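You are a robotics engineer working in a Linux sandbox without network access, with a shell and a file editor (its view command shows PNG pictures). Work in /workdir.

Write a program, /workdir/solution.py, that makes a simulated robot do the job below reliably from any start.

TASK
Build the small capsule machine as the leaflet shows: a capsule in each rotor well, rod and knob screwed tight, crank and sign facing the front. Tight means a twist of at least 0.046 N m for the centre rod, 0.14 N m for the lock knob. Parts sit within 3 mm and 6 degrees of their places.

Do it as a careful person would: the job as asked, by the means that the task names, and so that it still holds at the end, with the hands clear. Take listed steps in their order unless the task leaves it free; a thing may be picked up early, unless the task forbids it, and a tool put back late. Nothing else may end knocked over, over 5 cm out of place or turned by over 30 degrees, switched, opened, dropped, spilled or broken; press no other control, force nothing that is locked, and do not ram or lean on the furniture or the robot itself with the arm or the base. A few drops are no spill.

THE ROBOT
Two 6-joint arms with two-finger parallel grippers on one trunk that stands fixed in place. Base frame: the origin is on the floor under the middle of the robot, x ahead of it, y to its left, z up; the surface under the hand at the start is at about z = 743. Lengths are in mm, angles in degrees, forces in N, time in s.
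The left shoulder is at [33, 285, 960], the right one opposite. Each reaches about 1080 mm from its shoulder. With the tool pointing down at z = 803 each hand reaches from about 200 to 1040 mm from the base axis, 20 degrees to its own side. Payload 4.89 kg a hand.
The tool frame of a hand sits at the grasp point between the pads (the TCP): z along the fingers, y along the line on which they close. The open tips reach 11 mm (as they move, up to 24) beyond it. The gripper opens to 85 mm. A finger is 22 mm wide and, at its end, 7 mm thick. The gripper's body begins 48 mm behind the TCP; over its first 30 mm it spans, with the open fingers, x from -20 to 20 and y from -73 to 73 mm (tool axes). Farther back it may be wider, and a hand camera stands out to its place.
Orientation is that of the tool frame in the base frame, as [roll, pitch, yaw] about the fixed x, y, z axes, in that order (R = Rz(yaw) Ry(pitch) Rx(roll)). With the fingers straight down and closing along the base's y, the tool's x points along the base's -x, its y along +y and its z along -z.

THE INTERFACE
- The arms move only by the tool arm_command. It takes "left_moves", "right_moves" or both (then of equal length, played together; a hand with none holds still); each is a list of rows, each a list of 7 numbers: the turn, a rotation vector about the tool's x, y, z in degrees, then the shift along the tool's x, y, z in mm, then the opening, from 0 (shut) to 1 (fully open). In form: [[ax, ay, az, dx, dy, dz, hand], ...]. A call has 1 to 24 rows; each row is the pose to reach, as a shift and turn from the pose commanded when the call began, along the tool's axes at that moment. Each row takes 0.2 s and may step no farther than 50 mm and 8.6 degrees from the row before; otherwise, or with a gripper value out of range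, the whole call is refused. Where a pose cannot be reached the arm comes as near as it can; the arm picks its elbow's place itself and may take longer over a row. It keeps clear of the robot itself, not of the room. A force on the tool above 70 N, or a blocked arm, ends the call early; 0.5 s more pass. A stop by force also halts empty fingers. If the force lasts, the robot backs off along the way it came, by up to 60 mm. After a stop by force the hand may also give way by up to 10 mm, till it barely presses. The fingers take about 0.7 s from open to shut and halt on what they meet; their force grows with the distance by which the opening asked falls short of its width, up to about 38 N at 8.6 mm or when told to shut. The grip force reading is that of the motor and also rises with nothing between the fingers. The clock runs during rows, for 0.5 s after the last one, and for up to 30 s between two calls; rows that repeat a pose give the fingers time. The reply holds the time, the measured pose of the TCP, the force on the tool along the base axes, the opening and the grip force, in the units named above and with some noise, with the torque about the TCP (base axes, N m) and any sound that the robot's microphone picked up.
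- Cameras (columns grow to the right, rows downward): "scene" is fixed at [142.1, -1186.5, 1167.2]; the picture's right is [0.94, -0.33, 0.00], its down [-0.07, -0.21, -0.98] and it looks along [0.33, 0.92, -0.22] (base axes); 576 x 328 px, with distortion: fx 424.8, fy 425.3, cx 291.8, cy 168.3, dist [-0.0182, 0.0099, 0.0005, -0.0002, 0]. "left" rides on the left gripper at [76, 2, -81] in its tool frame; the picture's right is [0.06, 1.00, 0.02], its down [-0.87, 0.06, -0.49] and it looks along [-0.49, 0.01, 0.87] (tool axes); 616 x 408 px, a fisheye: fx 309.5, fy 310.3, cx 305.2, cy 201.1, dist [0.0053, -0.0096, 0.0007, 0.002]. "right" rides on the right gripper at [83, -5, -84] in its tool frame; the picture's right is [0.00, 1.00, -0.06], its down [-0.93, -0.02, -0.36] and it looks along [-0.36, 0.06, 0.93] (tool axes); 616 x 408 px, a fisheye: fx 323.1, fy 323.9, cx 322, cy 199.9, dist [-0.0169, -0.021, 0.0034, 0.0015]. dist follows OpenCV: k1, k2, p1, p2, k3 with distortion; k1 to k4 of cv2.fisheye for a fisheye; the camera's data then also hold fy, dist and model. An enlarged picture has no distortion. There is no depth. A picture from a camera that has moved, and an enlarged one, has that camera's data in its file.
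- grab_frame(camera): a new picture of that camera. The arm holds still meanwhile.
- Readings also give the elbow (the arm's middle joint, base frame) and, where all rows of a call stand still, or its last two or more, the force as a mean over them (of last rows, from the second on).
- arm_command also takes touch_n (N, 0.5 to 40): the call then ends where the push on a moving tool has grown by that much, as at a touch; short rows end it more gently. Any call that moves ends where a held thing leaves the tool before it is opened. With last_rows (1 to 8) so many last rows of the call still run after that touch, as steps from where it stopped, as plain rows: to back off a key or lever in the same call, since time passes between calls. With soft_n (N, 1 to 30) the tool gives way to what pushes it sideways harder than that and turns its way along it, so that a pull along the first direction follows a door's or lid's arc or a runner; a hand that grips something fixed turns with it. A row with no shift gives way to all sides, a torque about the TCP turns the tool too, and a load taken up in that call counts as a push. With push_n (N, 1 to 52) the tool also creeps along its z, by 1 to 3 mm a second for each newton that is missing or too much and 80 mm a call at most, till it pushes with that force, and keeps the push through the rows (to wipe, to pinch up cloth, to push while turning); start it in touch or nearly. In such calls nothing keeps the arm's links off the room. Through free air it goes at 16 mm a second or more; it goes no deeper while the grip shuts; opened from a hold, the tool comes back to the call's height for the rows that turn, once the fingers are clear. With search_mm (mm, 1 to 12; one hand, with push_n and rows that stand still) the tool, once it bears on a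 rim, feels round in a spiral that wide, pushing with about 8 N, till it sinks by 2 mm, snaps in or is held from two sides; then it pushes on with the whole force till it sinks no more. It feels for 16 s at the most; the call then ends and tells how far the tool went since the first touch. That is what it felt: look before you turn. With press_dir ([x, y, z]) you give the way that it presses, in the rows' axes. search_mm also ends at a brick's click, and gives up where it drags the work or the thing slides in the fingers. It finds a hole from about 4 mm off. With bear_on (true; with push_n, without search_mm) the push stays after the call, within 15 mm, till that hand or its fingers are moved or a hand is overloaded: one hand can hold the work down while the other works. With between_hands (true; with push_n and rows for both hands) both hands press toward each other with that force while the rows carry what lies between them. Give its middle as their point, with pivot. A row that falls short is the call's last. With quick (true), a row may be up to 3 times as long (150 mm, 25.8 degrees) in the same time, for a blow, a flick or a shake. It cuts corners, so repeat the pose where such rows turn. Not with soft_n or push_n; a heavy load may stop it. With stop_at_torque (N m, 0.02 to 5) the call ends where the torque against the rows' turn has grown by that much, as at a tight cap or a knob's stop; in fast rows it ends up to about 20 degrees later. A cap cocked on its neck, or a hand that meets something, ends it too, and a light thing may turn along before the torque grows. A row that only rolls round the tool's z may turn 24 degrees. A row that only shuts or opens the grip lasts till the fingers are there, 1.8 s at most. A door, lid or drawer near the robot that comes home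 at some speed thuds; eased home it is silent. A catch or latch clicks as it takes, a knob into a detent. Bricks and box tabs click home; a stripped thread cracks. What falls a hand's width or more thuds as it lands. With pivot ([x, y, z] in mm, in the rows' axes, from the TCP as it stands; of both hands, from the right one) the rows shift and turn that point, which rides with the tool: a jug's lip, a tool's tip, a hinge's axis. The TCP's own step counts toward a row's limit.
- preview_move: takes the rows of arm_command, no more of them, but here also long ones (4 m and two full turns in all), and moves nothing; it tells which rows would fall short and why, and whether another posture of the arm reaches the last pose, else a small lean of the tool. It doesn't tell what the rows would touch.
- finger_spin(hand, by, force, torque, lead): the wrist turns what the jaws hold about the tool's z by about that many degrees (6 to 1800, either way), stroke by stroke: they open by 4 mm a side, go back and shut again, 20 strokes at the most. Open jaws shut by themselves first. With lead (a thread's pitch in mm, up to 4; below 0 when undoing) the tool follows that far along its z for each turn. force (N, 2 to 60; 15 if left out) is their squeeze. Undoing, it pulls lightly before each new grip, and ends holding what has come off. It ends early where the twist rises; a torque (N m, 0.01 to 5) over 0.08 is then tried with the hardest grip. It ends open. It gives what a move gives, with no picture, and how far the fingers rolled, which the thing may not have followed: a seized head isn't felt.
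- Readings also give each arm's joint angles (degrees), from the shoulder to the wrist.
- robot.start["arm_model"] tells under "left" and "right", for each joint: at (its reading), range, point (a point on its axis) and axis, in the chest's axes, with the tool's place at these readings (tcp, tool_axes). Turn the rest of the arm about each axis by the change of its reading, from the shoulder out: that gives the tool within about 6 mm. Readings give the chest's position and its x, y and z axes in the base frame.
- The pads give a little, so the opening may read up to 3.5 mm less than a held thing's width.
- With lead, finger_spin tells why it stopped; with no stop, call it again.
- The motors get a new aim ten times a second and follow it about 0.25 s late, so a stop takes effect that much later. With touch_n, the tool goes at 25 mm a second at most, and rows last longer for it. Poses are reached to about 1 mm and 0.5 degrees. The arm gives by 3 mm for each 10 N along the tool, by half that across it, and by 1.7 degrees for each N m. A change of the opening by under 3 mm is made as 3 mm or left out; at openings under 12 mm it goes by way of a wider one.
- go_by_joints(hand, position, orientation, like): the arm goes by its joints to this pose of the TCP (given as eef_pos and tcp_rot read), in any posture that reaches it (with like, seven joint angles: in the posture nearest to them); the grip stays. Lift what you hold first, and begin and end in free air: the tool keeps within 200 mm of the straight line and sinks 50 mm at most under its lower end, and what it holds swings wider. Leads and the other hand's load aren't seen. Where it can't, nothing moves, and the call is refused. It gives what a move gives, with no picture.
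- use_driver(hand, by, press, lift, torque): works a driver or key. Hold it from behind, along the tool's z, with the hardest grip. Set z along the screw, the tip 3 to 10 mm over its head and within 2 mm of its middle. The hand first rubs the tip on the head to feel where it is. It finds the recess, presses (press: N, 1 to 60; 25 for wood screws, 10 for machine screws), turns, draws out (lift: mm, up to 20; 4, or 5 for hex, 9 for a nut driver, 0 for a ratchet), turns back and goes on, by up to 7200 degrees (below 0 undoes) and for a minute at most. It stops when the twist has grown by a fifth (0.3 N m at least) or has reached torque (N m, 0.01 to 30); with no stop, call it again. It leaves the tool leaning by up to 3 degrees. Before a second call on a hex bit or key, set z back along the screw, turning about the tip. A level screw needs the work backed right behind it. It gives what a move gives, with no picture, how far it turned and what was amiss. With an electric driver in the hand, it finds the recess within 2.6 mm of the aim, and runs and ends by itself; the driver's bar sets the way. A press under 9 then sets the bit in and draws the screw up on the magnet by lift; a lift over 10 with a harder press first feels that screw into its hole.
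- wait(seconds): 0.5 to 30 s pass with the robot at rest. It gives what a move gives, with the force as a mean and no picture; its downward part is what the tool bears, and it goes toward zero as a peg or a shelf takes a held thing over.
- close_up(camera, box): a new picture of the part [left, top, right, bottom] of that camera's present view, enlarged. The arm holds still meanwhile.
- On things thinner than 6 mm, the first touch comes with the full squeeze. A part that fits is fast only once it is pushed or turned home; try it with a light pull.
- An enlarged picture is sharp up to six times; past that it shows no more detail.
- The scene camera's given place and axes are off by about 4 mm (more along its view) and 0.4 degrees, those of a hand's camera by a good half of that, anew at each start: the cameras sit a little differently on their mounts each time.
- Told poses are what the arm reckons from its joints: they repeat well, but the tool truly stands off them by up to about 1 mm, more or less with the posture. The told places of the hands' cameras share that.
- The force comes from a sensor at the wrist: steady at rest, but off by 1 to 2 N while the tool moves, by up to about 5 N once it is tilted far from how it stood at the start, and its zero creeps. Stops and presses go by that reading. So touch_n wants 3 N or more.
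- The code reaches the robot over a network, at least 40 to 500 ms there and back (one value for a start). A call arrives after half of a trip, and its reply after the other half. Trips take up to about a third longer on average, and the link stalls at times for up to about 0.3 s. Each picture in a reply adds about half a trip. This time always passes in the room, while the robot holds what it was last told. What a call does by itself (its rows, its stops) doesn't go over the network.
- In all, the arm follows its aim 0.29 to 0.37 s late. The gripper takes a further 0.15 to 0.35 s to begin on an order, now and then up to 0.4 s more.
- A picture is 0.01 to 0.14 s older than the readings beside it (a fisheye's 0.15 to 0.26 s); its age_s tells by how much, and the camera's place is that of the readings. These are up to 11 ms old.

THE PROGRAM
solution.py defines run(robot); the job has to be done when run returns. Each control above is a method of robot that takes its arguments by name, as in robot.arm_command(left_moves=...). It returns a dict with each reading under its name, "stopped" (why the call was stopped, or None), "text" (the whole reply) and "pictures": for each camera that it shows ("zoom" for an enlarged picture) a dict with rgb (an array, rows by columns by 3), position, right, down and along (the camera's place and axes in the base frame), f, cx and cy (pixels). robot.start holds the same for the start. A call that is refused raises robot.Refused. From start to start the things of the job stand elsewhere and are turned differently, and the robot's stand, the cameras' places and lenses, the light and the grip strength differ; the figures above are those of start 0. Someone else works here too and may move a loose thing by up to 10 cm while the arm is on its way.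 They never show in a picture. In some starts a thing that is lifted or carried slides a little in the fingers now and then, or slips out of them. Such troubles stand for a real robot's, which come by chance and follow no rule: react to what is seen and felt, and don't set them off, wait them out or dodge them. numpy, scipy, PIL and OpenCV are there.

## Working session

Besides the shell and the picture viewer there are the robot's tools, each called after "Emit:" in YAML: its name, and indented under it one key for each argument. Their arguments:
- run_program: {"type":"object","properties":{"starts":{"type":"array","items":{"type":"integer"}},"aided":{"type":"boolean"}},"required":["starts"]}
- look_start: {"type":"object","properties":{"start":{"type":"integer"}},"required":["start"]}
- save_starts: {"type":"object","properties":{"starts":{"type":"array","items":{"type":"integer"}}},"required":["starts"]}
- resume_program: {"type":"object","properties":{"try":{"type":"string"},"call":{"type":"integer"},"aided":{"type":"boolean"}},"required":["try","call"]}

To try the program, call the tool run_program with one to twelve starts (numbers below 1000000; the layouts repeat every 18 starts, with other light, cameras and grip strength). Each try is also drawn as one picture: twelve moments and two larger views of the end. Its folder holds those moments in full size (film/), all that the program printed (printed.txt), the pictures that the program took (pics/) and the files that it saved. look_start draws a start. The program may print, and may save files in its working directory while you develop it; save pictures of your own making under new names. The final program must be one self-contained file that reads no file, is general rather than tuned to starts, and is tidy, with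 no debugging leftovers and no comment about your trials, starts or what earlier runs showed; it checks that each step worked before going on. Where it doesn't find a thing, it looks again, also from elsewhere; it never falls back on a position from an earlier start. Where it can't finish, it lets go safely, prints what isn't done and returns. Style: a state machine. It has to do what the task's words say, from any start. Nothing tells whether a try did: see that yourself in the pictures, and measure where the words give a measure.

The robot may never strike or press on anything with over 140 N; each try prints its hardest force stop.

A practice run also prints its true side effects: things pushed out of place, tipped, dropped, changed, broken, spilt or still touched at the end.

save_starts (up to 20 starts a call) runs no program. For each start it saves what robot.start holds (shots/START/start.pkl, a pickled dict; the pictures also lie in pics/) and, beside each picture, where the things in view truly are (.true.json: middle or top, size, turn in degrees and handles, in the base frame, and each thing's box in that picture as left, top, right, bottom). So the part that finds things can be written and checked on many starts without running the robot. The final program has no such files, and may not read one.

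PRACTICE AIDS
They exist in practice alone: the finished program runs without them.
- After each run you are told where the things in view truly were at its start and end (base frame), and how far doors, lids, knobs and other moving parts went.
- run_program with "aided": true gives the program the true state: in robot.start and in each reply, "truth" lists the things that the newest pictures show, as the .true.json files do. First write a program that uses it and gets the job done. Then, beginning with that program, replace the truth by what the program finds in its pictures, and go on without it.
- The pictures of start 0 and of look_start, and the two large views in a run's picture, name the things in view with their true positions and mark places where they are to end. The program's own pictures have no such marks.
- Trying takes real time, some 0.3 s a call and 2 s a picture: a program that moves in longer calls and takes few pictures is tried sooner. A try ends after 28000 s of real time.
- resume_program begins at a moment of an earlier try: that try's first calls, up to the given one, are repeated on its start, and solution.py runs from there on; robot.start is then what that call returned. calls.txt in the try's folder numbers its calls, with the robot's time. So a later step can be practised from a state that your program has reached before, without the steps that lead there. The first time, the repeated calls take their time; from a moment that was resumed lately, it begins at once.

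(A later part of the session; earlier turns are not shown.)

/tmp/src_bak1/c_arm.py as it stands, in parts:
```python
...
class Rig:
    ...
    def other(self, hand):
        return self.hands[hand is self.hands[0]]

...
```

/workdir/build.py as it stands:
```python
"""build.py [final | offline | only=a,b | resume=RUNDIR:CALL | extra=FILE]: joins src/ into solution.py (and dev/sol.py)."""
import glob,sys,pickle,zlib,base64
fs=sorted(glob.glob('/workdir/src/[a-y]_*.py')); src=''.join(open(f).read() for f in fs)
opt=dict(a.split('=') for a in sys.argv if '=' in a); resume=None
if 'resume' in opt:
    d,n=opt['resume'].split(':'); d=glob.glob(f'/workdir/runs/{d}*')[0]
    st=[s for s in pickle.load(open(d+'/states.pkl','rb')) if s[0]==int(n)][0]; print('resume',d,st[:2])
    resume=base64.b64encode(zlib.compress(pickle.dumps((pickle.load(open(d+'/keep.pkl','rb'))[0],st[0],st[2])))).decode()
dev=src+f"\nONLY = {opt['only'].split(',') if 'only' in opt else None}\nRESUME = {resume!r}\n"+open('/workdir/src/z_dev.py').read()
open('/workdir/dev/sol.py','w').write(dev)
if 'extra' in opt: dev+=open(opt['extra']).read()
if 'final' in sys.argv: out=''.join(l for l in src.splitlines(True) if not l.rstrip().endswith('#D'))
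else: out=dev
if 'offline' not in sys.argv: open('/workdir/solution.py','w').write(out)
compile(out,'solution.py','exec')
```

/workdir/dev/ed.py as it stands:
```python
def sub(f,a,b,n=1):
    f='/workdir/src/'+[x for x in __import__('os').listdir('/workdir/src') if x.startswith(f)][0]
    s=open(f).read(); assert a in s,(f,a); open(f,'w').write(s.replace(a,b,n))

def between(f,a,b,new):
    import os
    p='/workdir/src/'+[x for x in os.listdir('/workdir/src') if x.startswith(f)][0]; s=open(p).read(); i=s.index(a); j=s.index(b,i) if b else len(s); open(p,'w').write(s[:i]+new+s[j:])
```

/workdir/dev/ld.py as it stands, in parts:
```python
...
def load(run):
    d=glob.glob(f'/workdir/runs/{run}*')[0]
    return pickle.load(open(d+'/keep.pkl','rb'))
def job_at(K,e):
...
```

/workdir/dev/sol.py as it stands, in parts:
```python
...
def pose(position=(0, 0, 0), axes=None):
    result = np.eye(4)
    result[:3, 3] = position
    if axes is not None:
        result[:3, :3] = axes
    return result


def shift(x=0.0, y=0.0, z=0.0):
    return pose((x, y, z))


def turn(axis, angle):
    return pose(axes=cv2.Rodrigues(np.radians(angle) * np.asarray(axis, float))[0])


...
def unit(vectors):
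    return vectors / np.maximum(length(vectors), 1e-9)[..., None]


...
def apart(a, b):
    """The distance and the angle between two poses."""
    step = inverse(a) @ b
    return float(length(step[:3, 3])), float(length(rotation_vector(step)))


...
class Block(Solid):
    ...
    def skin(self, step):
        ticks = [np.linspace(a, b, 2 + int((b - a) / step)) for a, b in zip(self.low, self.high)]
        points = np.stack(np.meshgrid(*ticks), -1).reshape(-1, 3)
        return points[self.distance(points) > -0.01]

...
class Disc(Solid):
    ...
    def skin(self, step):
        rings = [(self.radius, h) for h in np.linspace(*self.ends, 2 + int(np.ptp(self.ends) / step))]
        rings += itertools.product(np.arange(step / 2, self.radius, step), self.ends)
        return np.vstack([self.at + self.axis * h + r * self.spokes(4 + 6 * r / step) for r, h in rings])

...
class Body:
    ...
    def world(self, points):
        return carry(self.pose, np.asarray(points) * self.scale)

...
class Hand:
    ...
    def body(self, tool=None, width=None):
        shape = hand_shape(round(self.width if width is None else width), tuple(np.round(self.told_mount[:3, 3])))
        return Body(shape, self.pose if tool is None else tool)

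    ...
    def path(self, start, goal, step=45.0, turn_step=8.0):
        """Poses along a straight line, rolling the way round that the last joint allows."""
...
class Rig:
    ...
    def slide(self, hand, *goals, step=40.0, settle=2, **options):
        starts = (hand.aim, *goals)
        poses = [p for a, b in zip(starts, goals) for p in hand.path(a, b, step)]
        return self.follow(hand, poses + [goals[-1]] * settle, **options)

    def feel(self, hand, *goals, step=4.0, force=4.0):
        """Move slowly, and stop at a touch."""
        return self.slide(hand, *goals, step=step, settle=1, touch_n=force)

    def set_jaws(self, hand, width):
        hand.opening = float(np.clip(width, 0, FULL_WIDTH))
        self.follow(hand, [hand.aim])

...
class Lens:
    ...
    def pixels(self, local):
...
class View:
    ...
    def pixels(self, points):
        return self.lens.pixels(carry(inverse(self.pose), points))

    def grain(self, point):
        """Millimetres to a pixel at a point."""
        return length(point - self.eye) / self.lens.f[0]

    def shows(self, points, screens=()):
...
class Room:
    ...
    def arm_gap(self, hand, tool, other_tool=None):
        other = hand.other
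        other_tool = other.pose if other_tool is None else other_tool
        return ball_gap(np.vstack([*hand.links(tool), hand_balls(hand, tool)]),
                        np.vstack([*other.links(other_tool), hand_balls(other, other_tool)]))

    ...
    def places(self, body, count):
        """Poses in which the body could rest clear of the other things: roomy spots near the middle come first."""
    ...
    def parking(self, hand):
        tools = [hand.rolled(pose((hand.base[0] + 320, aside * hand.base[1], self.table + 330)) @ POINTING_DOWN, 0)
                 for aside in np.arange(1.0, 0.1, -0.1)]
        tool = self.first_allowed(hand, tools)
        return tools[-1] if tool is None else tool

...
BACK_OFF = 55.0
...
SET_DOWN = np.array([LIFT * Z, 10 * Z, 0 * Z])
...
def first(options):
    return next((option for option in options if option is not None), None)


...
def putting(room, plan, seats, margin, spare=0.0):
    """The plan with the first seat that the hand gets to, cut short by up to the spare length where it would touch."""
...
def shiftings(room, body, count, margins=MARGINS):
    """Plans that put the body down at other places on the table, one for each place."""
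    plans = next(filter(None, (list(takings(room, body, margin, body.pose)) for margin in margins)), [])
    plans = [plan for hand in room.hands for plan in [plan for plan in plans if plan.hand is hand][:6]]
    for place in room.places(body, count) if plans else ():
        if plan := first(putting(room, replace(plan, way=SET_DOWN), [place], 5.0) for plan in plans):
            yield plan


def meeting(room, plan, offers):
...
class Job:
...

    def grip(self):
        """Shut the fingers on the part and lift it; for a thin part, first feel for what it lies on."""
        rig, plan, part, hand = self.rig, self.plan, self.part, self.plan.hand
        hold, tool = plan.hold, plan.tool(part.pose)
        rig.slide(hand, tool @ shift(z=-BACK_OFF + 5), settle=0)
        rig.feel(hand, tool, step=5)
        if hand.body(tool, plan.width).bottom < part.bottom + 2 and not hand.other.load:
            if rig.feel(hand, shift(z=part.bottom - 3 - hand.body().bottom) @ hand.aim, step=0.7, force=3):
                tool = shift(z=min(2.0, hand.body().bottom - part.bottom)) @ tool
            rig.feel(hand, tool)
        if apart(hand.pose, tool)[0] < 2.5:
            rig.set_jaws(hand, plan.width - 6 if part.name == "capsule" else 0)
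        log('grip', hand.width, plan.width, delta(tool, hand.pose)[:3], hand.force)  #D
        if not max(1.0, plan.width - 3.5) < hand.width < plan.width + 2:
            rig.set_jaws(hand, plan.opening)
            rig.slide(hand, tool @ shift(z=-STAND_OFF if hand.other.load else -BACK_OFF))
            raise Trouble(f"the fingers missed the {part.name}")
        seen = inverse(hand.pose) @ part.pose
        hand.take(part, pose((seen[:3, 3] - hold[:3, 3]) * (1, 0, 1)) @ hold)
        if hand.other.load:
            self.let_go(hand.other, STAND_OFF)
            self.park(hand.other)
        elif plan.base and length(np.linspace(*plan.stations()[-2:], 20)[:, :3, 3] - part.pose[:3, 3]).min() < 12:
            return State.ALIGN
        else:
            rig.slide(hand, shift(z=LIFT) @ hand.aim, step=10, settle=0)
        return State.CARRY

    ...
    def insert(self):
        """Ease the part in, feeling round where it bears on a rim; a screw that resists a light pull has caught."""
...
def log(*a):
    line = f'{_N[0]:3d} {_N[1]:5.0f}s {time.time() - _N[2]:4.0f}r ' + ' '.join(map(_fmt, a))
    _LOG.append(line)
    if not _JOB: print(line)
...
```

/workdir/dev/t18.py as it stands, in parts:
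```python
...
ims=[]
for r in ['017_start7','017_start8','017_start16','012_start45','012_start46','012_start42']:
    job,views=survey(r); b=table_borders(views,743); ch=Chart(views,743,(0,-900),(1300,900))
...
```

```bash
cd /workdir && cat > /tmp/e9.py <<'EOF'
import sys; sys.path.insert(0,'/workdir/dev')
from ed import *
sub('f','''        if plan := first(putting(room, replace(plan, way=SET_DOWN), [place], 5.0) for plan in plans):
            yield plan
''','''        if plan := first(putting(room, replace(plan, way=SET_DOWN), [place], 5.0) for plan in plans
                         if room.arm_gap(plan.hand, plan.tool(place), parked[plan.hand]) > 15):
            yield plan
''')
sub('f','''    for place in room.places(body, count) if plans else ():''','''    parked = {hand: room.parking(hand.other) for hand in room.hands}
    for place in room.places(body, count) if plans else ():''')
between('g','''    def grip(self):''','''        log('grip',''','''    def feel_ground(self, hand, tool):
        """Touch what the part lies on and correct the tool's pose; for a flat part, both tips are to bear on it."""
        rig, part, unloaded = self.rig, self.part, hand.torque
        if rig.feel(hand, shift(z=part.bottom - 3 - hand.body().bottom) @ hand.aim, step=0.7, force=3):
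            for angle in (0.6, 0.4, 0.25) if np.ptp(part.skin[:, 2]) < 6 else ():
                levelling = turn(X, angle * np.sign((hand.torque - unloaded) @ tool[:3, 0]))
                log('level', (hand.torque - unloaded) @ tool[:3, 0], hand.force[2])  #D
                rig.slide(hand, hand.aim @ levelling @ shift(z=angle))
                tool = tool @ levelling @ shift(z=0.6)
            tool = shift(z=min(2.0, hand.body().bottom - part.bottom)) @ tool
        rig.feel(hand, tool, force=8)
        return tool

    def grip(self):
        """Shut the fingers on the part and lift it."""
        rig, plan, part, hand = self.rig, self.plan, self.part, self.plan.hand
        hold, tool = plan.hold, plan.tool(part.pose)
        rig.slide(hand, tool @ shift(z=-BACK_OFF + 5), settle=0)
        rig.feel(hand, tool, step=5)
        if hand.body(tool, plan.width).bottom < part.bottom + 2 and not hand.other.load:
            tool = self.feel_ground(hand, tool)
        if apart(hand.pose, tool)[0] < 2.5:
            rig.set_jaws(hand, plan.width - (6 if part.name == "capsule" else 12))
''')
EOF
python3 /tmp/e9.py; python3 build.py offline; cd dev; python3 - <<'EOF'
from ld import *
rows=[]
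for run,call,p in (('024_start109',101,(602,142,745)),('024_start111',123,(566,-19,747)),('024_start117',222,(679,-270,738)),('024_start120',200,(519,-269,777))):
    K=load(run); p=np.array(p,float); e=[e for e in K[1:] if e['tag']=='survey' and e['call']==call][0]; job,views=job_at(K,e)
    ims=[cv2.resize(cv2.getRectSubPix(v.rgb,(110,110),tuple(map(float,v.pixels(p)))),(250,250),interpolation=cv2.INTER_CUBIC)[::-1,::-1,::-1] for v in sorted(views,key=lambda v:v.grain(p)) if v.shows(p[None])[0]][:5]
    rows.append(np.hstack(ims+[ims[0]*0]*(5-len(ims))))
cv2.imwrite('/workdir/pics/m.png',np.vstack(rows))
EOF
```

```text
(no output)
```

View /workdir/pics/m.png

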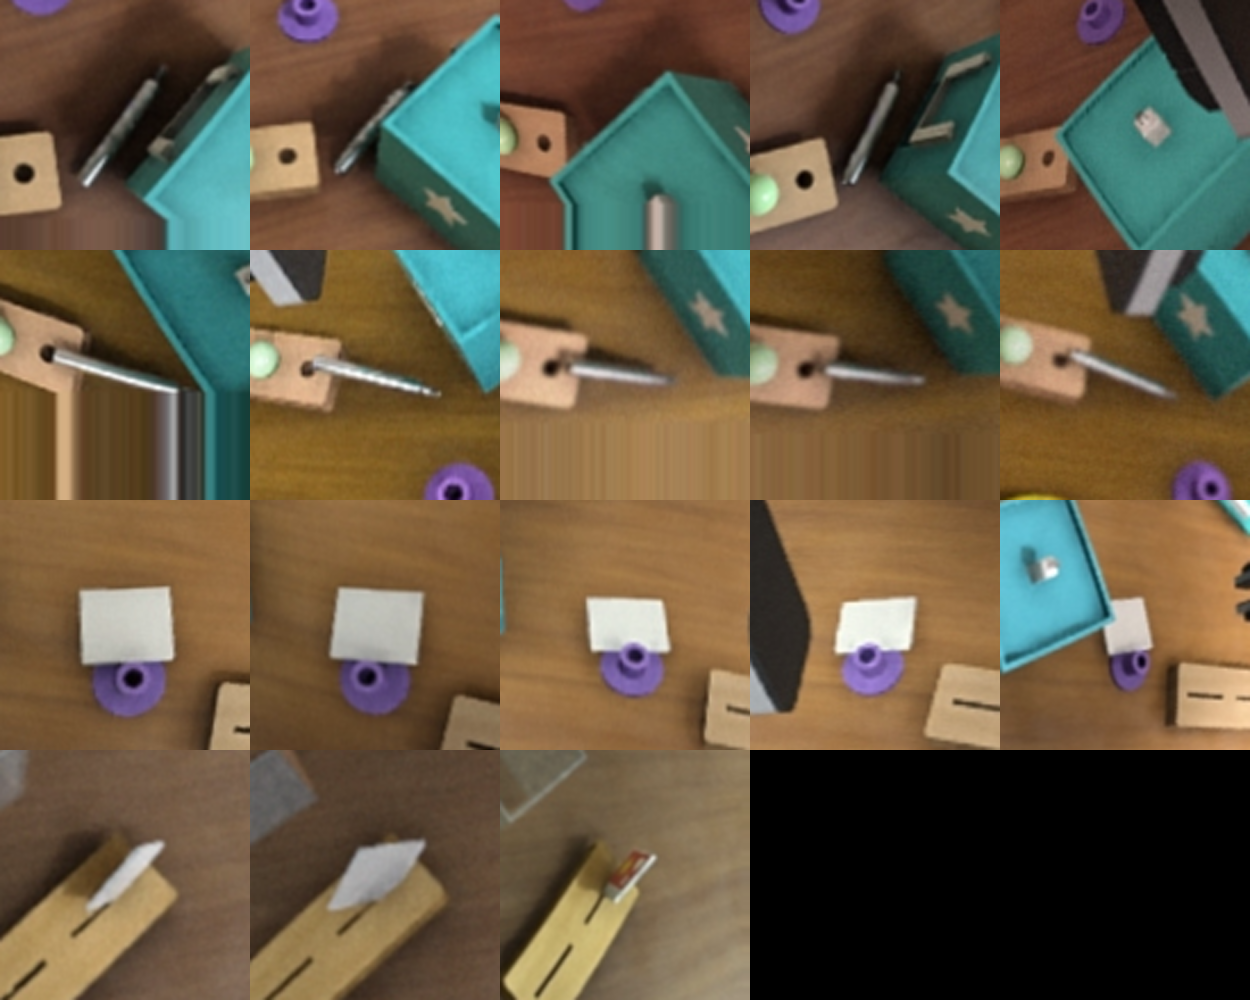

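```bash
cd /workdir/dev; python3 - <<'EOF'
from ld import *
ims=[]
for run in ('024_start108','024_start109','024_start111','024_start112','024_start114','024_start115','024_start117','023_start126','023_start127','017_start16'):
    K=load(run)
    for e in K[1:]:
        if e['tag'] not in('hover_sign','over_sign'): continue
        job,views=job_at(K,e); s=job.part
        v=min(views,key=lambda v:unit(v.eye-s.middle)@s.pose[:3,1])
        c=unit(v.eye-s.middle)@s.pose[:3,1]
        if c>-0.2: continue
        g=np.stack(np.meshgrid(np.linspace(-34,34,200),[-1.5],np.linspace(54,-4,170),indexing='ij'),-1)[:,0].transpose(1,0,2)
        im=cv2.remap(v.rgb,v.pixels(s.world(g)).astype(np.float32),None,cv2.INTER_LINEAR)[...,::-1].copy()
        cv2.putText(im,f"{run[-3:]}:{e['call']} t{s.tilt:.0f}",(2,10),0,0.4,(255,255,0)); ims.append(im)
ims=ims[:18]; ims+=[ims[0]*0]*(-len(ims)%6)
cv2.imwrite('/workdir/pics/m.png',np.vstack([np.hstack(ims[i:i+6]) for i in range(0,len(ims),6)]))
EOF
```

```text
(no output)
```

View /workdir/pics/m.png

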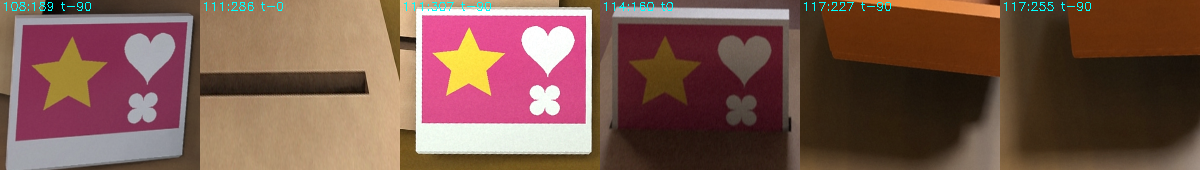

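```bash
cd /workdir && wc -l src/*.py && cat src/a_geom.py src/b_parts.py
```

```text
   337 src/a_geom.py
   164 src/b_parts.py
   213 src/c_arm.py
   277 src/d_vision.py
   272 src/e_find.py
   429 src/f_room.py
   591 src/g_job.py
   100 src/z_dev.py
  2383 total
"""Builds the capsule machine: plate, scoop, rotor, rod, four capsules, guard, hopper, cover, knob and sign.

The hand cameras survey the table, and shape models of the parts are laid on the pictures. For each part one hand
takes it and fits it by sight and touch while the other watches from the side; then the part is checked on its seat.
Job is the state machine that runs these steps, and looks again where one of them did not work.
"""
import collections
import contextlib
import copy
import enum
import functools
import itertools
from dataclasses import dataclass, replace

import cv2
import numpy as np
from scipy.spatial import KDTree
from scipy.spatial.transform import Rotation

HANDS = ("left", "right")
X, Y, Z = np.eye(3)


# ---------------------------------------------------------------- poses (4 x 4, mm, degrees)

def pose(position=(0, 0, 0), axes=None):
    result = np.eye(4)
    result[:3, 3] = position
    if axes is not None:
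        result[:3, :3] = axes
    return result


def shift(x=0.0, y=0.0, z=0.0):
    return pose((x, y, z))


def turn(axis, angle):
    return pose(axes=cv2.Rodrigues(np.radians(angle) * np.asarray(axis, float))[0])


def twist(six):
    """The pose of a shift (first three numbers) and a rotation vector (last three)."""
    return pose(six[:3]) @ turn(six[3:6], 1.0)


def rotation_vector(frame):
    return Rotation.from_matrix(frame[:3, :3]).as_rotvec(degrees=True)


def inverse(frame):
    axes = frame[:3, :3].T
    return pose(-axes @ frame[:3, 3], axes)


def carry(frame, points):
    return np.asarray(points, float) @ frame[:3, :3].T + frame[:3, 3]


def length(vectors):
    return np.linalg.norm(vectors, axis=-1)


def unit(vectors):
    return vectors / np.maximum(length(vectors), 1e-9)[..., None]


def heading(vector):
    return float(np.degrees(np.arctan2(vector[1], vector[0])))


def wrap(angle):
    return (angle + 180.0) % 360.0 - 180.0


def apart(a, b):
    """The distance and the angle between two poses."""
    step = inverse(a) @ b
    return float(length(step[:3, 3])), float(length(rotation_vector(step)))


def blend(a, b, share):
    step = inverse(a) @ b
    return a @ twist(share * np.r_[step[:3, 3], rotation_vector(step)])


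# ---------------------------------------------------------------- solids

EDGE_STEP = 2.0


def line_samples(a, b):
    count = max(2, int(length(b - a) / EDGE_STEP + 0.37))
    share = (np.arange(count)[:, None] + 0.75) / (count + 0.5)
    return a + share * (b - a), np.tile(unit(b - a), (count, 1))


def ring(count, first=X, second=Y):
    angles = np.linspace(0, 2 * np.pi, count, endpoint=False)
    return np.outer(np.cos(angles), first) + np.outer(np.sin(angles), second)


def slab_span(origin, direction, low, high):
    direction = np.where(np.abs(direction) < 1e-9, 1e-9, direction)
    a, b = (low - origin) / direction, (high - origin) / direction
    return np.minimum(a, b), np.maximum(a, b)


def round_span(origin, direction, radius):
    a = np.maximum((direction ** 2).sum(-1), 1e-12)
    b = (origin * direction).sum(-1)
    gap = b * b - a * ((origin ** 2).sum(-1) - radius ** 2)
    root = np.sqrt(np.maximum(gap, 0))
    return np.where(gap > 0, (-b - root) / a, np.inf), np.where(gap > 0, (-b + root) / a, -np.inf)


class Solid:
    """A convex solid with convex holes. Its creases are rows of point, tangent and a face normal."""

    holes = ()

    def minus(self, *holes):
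        self.holes = holes
        return self

    def creases(self):
        return np.zeros((0, 9))

    def outline(self, eye):
        return np.zeros((0, 6))


class Block(Solid):
    def __init__(self, xs, ys, zs):
        spans = [sorted(s) if np.ndim(s) else (-s / 2, s / 2) for s in (xs, ys, zs)]
        self.low, self.high = np.array(spans, float).T

    def distance(self, points):
        out = np.maximum(self.low - points, points - self.high)
        return length(np.maximum(out, 0)) + np.minimum(out.max(-1), 0)

    def span(self, origin, direction, grow):
        near, far = slab_span(origin, direction, self.low - grow, self.high + grow)
        return near.max(-1), far.min(-1)

    def skin(self, step):
        ticks = [np.linspace(a, b, 2 + int((b - a) / step)) for a, b in zip(self.low, self.high)]
        points = np.stack(np.meshgrid(*ticks), -1).reshape(-1, 3)
        return points[self.distance(points) > -0.01]

    def creases(self):
        rows = []
        for axis, u, v in itertools.product(range(3), (self.low, self.high), (self.low, self.high)):
            i, j = (axis + 1) % 3, (axis + 2) % 3
            a, b = self.low.copy(), self.high.copy()
            a[i] = b[i] = u[i]
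            a[j] = b[j] = v[j]
            points, tangents = line_samples(a, b)
            rows.append(np.c_[points, tangents, np.tile(np.eye(3)[i], (len(points), 1))])
        return np.vstack(rows)


class Disc(Solid):
    def __init__(self, diameter, ends, at=(0, 0, 0), axis=2):
        self.radius, self.ends = diameter / 2, sorted(ends)
        self.at, self.axis = np.array(at, float), np.eye(3)[axis]
        self.across = 1 - self.axis
        self.low = self.at + self.axis * self.ends[0] - self.across * self.radius
        self.high = self.at + self.axis * self.ends[1] + self.across * self.radius

    def distance(self, points):
        along = points @ self.axis
        out = np.stack([length((points - self.at) * self.across) - self.radius,
                        np.maximum(self.ends[0] - along, along - self.ends[1])], -1)
        return length(np.maximum(out, 0)) + np.minimum(out.max(-1), 0)

    def span(self, origin, direction, grow):
        a = round_span((origin - self.at) * self.across, direction * self.across, self.radius + grow)
        b = slab_span(origin @ self.axis, direction @ self.axis, self.ends[0] - grow, self.ends[1] + grow)
        return np.maximum(a[0], b[0]), np.minimum(a[1], b[1])

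    def spokes(self, count):
        return ring(int(count), np.roll(self.axis, 1), np.roll(self.axis, 2))

    def skin(self, step):
        rings = [(self.radius, h) for h in np.linspace(*self.ends, 2 + int(np.ptp(self.ends) / step))]
        rings += itertools.product(np.arange(step / 2, self.radius, step), self.ends)
        return np.vstack([self.at + self.axis * h + r * self.spokes(4 + 6 * r / step) for r, h in rings])

    def creases(self):
        out = self.spokes(max(24, 2 * np.pi * self.radius / EDGE_STEP))
        return np.vstack([np.c_[self.at + self.axis * end + self.radius * out, np.cross(self.axis, out), out]
                          for end in self.ends])

    def outline(self, eye):
        toward = (eye - self.at) * self.across
        ratio = self.radius / max(length(toward), 1e-6)
        if ratio > 0.9 or self.ends[1] - self.ends[0] < 5:
            return np.zeros((0, 6))
        side = np.cross(self.axis, unit(toward)) * np.sqrt(1 - ratio ** 2)
        feet = [self.at + self.radius * (unit(toward) * ratio + sign * side) for sign in (-1, 1)]
        return np.vstack([np.hstack(line_samples(*(foot + self.axis * end for end in self.ends))) for foot in feet])


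class Ball(Solid):
    def __init__(self, diameter, at):
        self.radius, self.at = diameter / 2, np.array(at, float)
        self.low, self.high = self.at - self.radius, self.at + self.radius

    def distance(self, points):
        return length(points - self.at) - self.radius

    def span(self, origin, direction, grow):
        return round_span(origin - self.at, direction, self.radius + grow)

    def skin(self, step):
        return self.at + self.radius * unit(Block(*[1.5 * self.radius] * 3).skin(step))

    def outline(self, eye):
        toward, ratio = unit(eye - self.at), min(0.9, self.radius / length(eye - self.at))
        side = unit(np.cross(toward, (1.0, 0.3, 0.01)))
        out = ring(48, side, np.cross(toward, side))
        return np.c_[self.at + self.radius * (toward * ratio + out * np.sqrt(1 - ratio ** 2)), np.cross(toward, out)]


class Dome(Ball):
    """A low bulge that shows no edge."""

    outline = Solid.outline


class Shape:
    """A union of solids; it tells which of its edges a camera sees."""

    def __init__(self, *solids, clear=False):
        self.solids, self.clear = solids, clear
        self.low = np.min([s.low for s in solids], 0)
        self.high = np.max([s.high for s in solids], 0)
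        self.middle = (self.low + self.high) / 2
        self.radius = length(self.high - self.low) / 2

    def skin(self):
        step = 6.0 if self.radius < 200 else 15.0
        points = np.vstack([piece.skin(step) for s in self.solids for piece in (s, *s.holes)])
        near = [self.distance(points + offset) < 0 for offset in itertools.product((-0.3, 0.3), repeat=3)]
        return points[np.any(near, 0) & ~np.all(near, 0)]

    def creases(self):
        rows = np.vstack([piece.creases() for s in self.solids for piece in (s, *s.holes)])
        points, first, second = rows[:, :3], rows[:, 6:], np.cross(rows[:, 3:6], rows[:, 6:])
        filled = sum(self.distance(points + a * first + b * second) < 0 for a in (-0.2, 0.2) for b in (-0.2, 0.2))
        return rows[filled % 2 == 1, :6]

    def distance(self, points):
        return np.min([np.max([s.distance(points)] + [-h.distance(points) for h in s.holes], 0)
                       for s in self.solids], 0)

    def hides(self, points, eye):
        direction, reach = unit(eye - points), length(eye - points)
        hidden = np.zeros(len(points), bool)
        for solid in () if self.clear else self.solids:
            near, far = solid.span(points, direction, -0.1)
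            near, far = np.maximum(near, 0), np.minimum(far, reach)
            met = far > near
            for hole in solid.holes if met.any() else ():
                a, b = hole.span(points, direction, 0.1)
                met &= (a > near) | (b < far)
            hidden |= met
        return hidden

    def all_edges(self, eye):
        return np.vstack([self.creases] + [s.outline(eye) for s in self.solids])

    def edges(self, eye):
        rows = self.all_edges(eye)
        return rows[~self.hides(rows[:, :3], eye)]


class Wireframe:
    """A shape's edges as a screen: it hides the points that show close to them."""

    def __init__(self, shape):
        self.shape, self.middle, self.radius = shape, shape.middle, shape.radius + 5

    def hides(self, points, eye):
        rays = KDTree(unit(self.shape.edges(eye)[:, :3] - eye))
        return rays.query(unit(points - eye))[0] * length(points - eye) < 3.5


@dataclass(eq=False)
class Body:
    """A shape at a pose and a size in the base frame."""

    shape: Shape
    pose: np.ndarray
    scale: float = 1.0
    name: str = ""

    def moved(self, new_pose):
        return replace(self, pose=new_pose)

    def world(self, points):
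        return carry(self.pose, np.asarray(points) * self.scale)

    def local(self, points):
        return carry(inverse(self.pose), points) / self.scale

    @property
    def middle(self):
        return self.world(self.shape.middle)

    @property
    def radius(self):
        return self.shape.radius * self.scale

    @property
    def tilt(self):
        return heading((self.pose[2, 2], self.pose[2, 1]))

    @property
    def bottom(self):
        return self.skin[:, 2].min()

    @property
    def skin(self):
        return self.world(self.shape.skin)

    def distance(self, points, limit=60.0):
        """The least distance to any of the points, up to the limit."""
        points = self.local(points)
        points = points[((points > self.shape.low - limit) & (points < self.shape.high + limit)).all(1)]
        return min(limit, self.shape.distance(points).min() * self.scale) if len(points) else limit

    def hides(self, points, eye):
        return self.shape.hides(self.local(points), self.local(eye))


# ---------------------------------------------------------------- the kit
# Sizes are nominal: the kit's common scale is measured. In every part's frame z is up and -y is the front.

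@dataclass(frozen=True, eq=False)
class Grasp:
    """The pose of the finger tips in a part's frame, the width between the pads and a cost."""

    tips: np.ndarray
    width: float
    cost: float

    def hold(self, scale):
        """The part's pose in the tool frame."""
        tips = pose(self.tips[:3, 3] * scale, self.tips[:3, :3])
        return shift(z=tip_reach(self.width * scale)) @ inverse(tips)


def pinches(centre, closing, width, depth, leans=(0,), turns=(0,), tilt=0, cost=0.0):
    """Grasps from above on a part that is tilted about its x, leaning about the closing line, repeated round its z."""
    grasps = []
    for lean, sign, angle in itertools.product(leans, (1, -1), turns):
        along, across = -(turn(closing, lean) @ turn(X, -tilt))[:3, 2], sign * closing
        tips = pose(np.array(centre) + along * depth, np.c_[np.cross(across, along), across, along])
        grasps.append(Grasp(turn(Z, angle) @ tips, width, cost + abs(lean) / 10))
    return grasps


ROUND = range(0, 180, 30)
SQUARE = (0, 90, 180, 270)
DECK = 85.0
WELLS = 31.0 * ring(4)


def bored(diameter, ends, bore):
    return Disc(diameter, ends).minus(Disc(bore, ends))


SHAPES = {
    "housing": Shape(
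        Block(116, 116, (DECK, 91)).minus(Block(107.1, 107.1, (DECK, 91))),
        Block(115, 115, (3, DECK)).minus(Block(58.4, (-57.5, -6), (6, 33))),
        Block(14, 14, (DECK, 101.2)), Disc(5.8, (101.2, 112)), Block(66, (-65.6, -57.5), (33, 36)),
        *[Block((28.8 * side, 33 * side), (-65.6, -57.5), (36, 78.5)) for side in (-1, 1)],
        *[Block((23 * side, 28.8 * side), (-65.6, -62.8), (36, 78.5)) for side in (-1, 1)]),
    "plate": Shape(Block(56, (-4, 0), (1.5, 52)), Disc(36, (-8, -4), (0, 0, 30), axis=1),
                   Block(32, (-21.5, -8), (26, 34))),
    "scoop": Shape(Block(56, 68, (0, 24)).minus(Block(50, 62, (3, 24)))),
    "rotor": Shape(Disc(98, (0, 12)).minus(Block(14.6, 14.6, (0, 12)), *[Disc(29.8, (0, 12), at) for at in WELLS]),
                   Disc(26, (12, 30)).minus(Block(14.6, 14.6, (12, 30)))),
    "rod": Shape(Disc(12, (0, 80.7)).minus(Disc(6.6, (0, 12))), Disc(5.6, (80.7, 92.7))),
    "capsule": Shape(Ball(28, (0, 0, 14))),
    "guard": Shape(bored(47.7, (0, 4), 13), bored(21.9, (4, 20), 13)),
    "hopper": Shape(Block(106.1, 106.1, (0, 85.2)).minus(Block(100.1, 100.1, (0, 85.2))), clear=True),
    "cover": Shape(Block(112.2, 112.2, (6, 10)).minus(Disc(13, (6, 10))), bored(26, (10, 22), 13),
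                   Block(99, 99, (0, 6)).minus(Block(93, 93, (0, 6))),
                   Block(68.2, (36.5, 47.5), (10, 20)).minus(Block(60.8, (40.1, 43.9), (10, 20)))),
    "knob": Shape(Disc(29, (0, 18.5)).minus(Disc(6.6, (0, 10))), Dome(8, (0, 0, 17))),
    "sign": Shape(Block(60, 3.1, (0, 50))),
    "sign holder": Shape(Block(170, 60, (0, 16)).minus(Block((9, 71), 4.5, (4, 16)), Block((-71, -9), 4.5, (4, 16)))),
    "capsule holder": Shape(Block(205, 50, (0, 16))),
    "leaflet": Shape(Block(430, 4, (0, 305))),
}

# How many there are of each loose thing, the easiest to find first.
KIT = {"cover": 1, "rotor": 1, "scoop": 1, "guard": 1, "capsule holder": 1, "sign holder": 1, "capsule": 4, "knob": 1,
       "hopper": 1, "plate": 1, "sign": 1, "rod": 1}


@dataclass(frozen=True)
class Colour:
    """A range of hues and strengths of View.tint."""

    hue: float
    leeway: float
    least: float
    most: float


TEAL, WHITE, PRINTED = Colour(178, 25, 35, 200), Colour(0, 180, 0, 14), Colour(0, 180, 35, 200)
COLOURS = {"housing": TEAL, "cover": TEAL, "knob": WHITE, "scoop": Colour(-52, 25, 55, 200),
           "rotor": Colour(-84, 14, 50, 200), "guard": Colour(68, 25, 30, 200), "capsule": Colour(-130, 35, 15, 70)}

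# The turns at which a part has much the same outline, and the small shapes and coloured patches that tell them apart.
LOOK_ALIKE = {"housing": SQUARE, "cover": SQUARE, "plate": SQUARE, "scoop": (0, 90), "sign": SQUARE,
              "rod": (0, 180)}
TELLTALES = {"rod": [Shape(Disc(12, (0, 12))), Shape(Disc(5.6, (80.7, 92.7)))], "knob": [Shape(Disc(6.6, (0, 0.5)))]}
PATCHES = {"housing": [(Block((24 * side, 32 * side), (-66, -65.8), (38, 77)), WHITE) for side in (-1, 1)]
           + [(Block((29.5 * side, 32.5 * side), (-65, -59), (78.6, 78.8)), WHITE) for side in (-1, 1)],
           "cover": [(Block(62, (37.5, 46.5), (20.1, 20.3)), WHITE)],
           "sign": [(Block(46, (-1.9, -1.7), (20, 44)), PRINTED), (Block(46, (1.7, 1.9), (20, 44)), WHITE)]}

# How parts lie on the table, as tilts about their x: the usual one first, and those that look alike in pairs.
EITHER_FACE = (0, 180)
TILTS = {"plate": [(53, 134), (90,), (-90,)], "scoop": [EITHER_FACE], "rotor": [EITHER_FACE], "rod": [(90,), (0,)],
         "guard": [EITHER_FACE, (129,)], "hopper": [(0,), (90,)], "cover": [EITHER_FACE],
         "knob": [EITHER_FACE, (90,)], "sign": [(90, -90)]}

# The level tops on which a part may land, and the places of parts in their holders.
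TOPS = {"capsule holder": 16, "sign holder": 16, "housing": DECK, "rotor": 12, "cover": 10}
HOLDERS = {"capsule": ("capsule holder", [(way * x, 0, 8) for x in (44, 6, -32, -70) for way in (1, -1)]),
           "rod": ("capsule holder", [(-82, 0, 4), (82, 0, 4)]), "sign": ("sign holder", [(-42, 0, 4), (42, 0, 4)])}

ASLANT = (-20, 20)
GRASPS = {
    "housing": pinches((0, 0, 95), X, 14, 6, turns=(0, 90)),
    "plate": [*pinches((0, -4, 43), Y, 8, 6), *pinches((0, -2, 44), X, 56, 7, (0, -15, -30, -53, -75), cost=2),
              *pinches((0, -2, 13), X, 56, 6, (0, -22, -44), tilt=90, cost=6),
              *pinches((0, -17, 30), X, 32, 7, tilt=-90, cost=6),
              *pinches((0, -17, 30), Z, 8, 4, (0, *ASLANT), tilt=-90, cost=9)],
    "scoop": [*pinches((0, -25, 16), X, 56, 6, (20, 30), (0, 180)), *pinches((0, 0, 16), X, 56, 8, cost=4),
              *pinches((0, 0, 16), Y, 68, 8, (0, *ASLANT), cost=4),
              *pinches((0, 16, 6), X, 56, 5, (0, *ASLANT), (0, 180), tilt=180)],
    "rotor": [*pinches((0, 0, 23), X, 26, 8, turns=ROUND), *pinches((0, 0, 24), X, 26, 6, ASLANT, ROUND),
              *pinches((45, 0, 5), X, 8.5, 4, turns=SQUARE, tilt=180)],
    "rod": [*pinches((0, 0, 64), X, 12, 12, turns=ROUND),
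            *[grasp for z in (18, 40, 70) for depth, leans in ((5.5, (0,)), (2, ASLANT), (-2, (-40, 40)))
              for grasp in pinches((0, 0, z), X, 12, depth, leans, tilt=90, cost=z / 5)]],
    "capsule": [*pinches((0, 0, 14), X, 28, 4.5, turns=range(0, 180, 15)),
                *pinches((0, 0, 14), X, 28, 4.5, (*ASLANT, -40, 40), ROUND)],
    "guard": [*pinches((0, 0, 15), X, 22, 6, turns=ROUND), *pinches((0, 0, 15), X, 22, 5, ASLANT, ROUND),
              *pinches((0, 0, 2), X, 47.7, 5, turns=ROUND, tilt=180),
              *pinches((0, 0, 2), X, 47.7, 5, (0, *ASLANT), tilt=129)],
    "hopper": [*pinches((0, 51.55, 73), Y, 3, 13, (0, *ASLANT, -40, 40), SQUARE),
               *pinches((0, 51.55, 12), Y, 3, 13, (-40, 40), SQUARE, tilt=180)],
    "cover": [*pinches((0, 0, 17), X, 26, 5, turns=ROUND), *pinches((0, 0, 19), X, 26, 3.5, ASLANT, ROUND),
              *pinches((0, 48, 3), Y, 3, 1.9, turns=SQUARE, tilt=180)],
    "knob": [*pinches((0, 0, 11), X, 29, 7, turns=ROUND), *pinches((0, 0, 12), X, 29, 6, ASLANT, ROUND),
             *pinches((0, 0, 4), X, 29, 4, turns=ROUND, tilt=180),
             *pinches((0, 0, 2), X, 29, 6, (0, *ASLANT), tilt=90)],
    "sign": [*pinches((0, 0, 42), Y, 3, 9, (0, *ASLANT)),
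             *[grasp for tilt in (90, -90) for off in (0, 11, -11, 22, -22)
               for grasp in pinches((0, 0, 14 + off / 2), X, 60, 1.0, tilt=tilt, cost=abs(off) / 10)
               + pinches((off * 0.8, 0, 25), Z, 50, 1.0, tilt=tilt, cost=2 + abs(off) / 10)]],
}


@dataclass(frozen=True)
class Step:
    """One part of the leaflet: its seat on the part under it, and its way there (offsets from the seat)."""

    part: str
    base: str
    seats: tuple
    turns: tuple
    way: tuple
    spare: float = 0.0  # how far short of the way's end the fingers may let go
    torque: float = 0.0  # the least twist that counts as tight, N m


ANY_TURN = tuple(range(0, 360, 15))
STEPS = (
    Step("plate", "housing", ((0, -58.3, 36),), (0,), ((0, -1.5, 65), (0, -1.5, 47), (0, 0, 44), (0, 0, 20)), spare=8),
    Step("scoop", "housing", ((0, -41.2, 6),), (0, 180), ((0, -86, 5), (0, -56, 1.3), (0, -8, 1.3)), spare=10),
    Step("rotor", "housing", ((0, 0, DECK),), SQUARE, ((0, 0, 38), (0, 0, 22), (0, 0, 0))),
    Step("rod", "housing", ((0, 0, 103),), ANY_TURN, ((0, 0, 22), (0, 0, 15), (0, 0, 5)), torque=0.046),
    *[Step("capsule", "rotor", tuple(WELLS), ANY_TURN, ((0, 0, 40), (0, 0, 20), (0, 0, 4)), spare=4)] * 4,
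    Step("guard", "housing", ((0, 0, 115),), ANY_TURN, ((0, 0, 92), (0, 0, 85), (0, 0, 3)), spare=6),
    Step("hopper", "housing", ((0, 0, DECK),), SQUARE, ((0, 0, 125), (0, 0, 16), (0, 0, 9), (0, 0, 0))),
    Step("cover", "hopper", ((0, 0, 79.2),), (0,), ((0, 0, 42), (0, 0, 30), (0, 0, 0))),
    Step("knob", "housing", ((0, 0, 186.5),), ANY_TURN, ((0, 0, 21), (0, 0, 14), (0, 0, 5)), torque=0.14),
    Step("sign", "cover", ((0, 42, 10),), (0,), ((0, 0, 22), (0, 0, 13), (0, 0, 0))),
)
```

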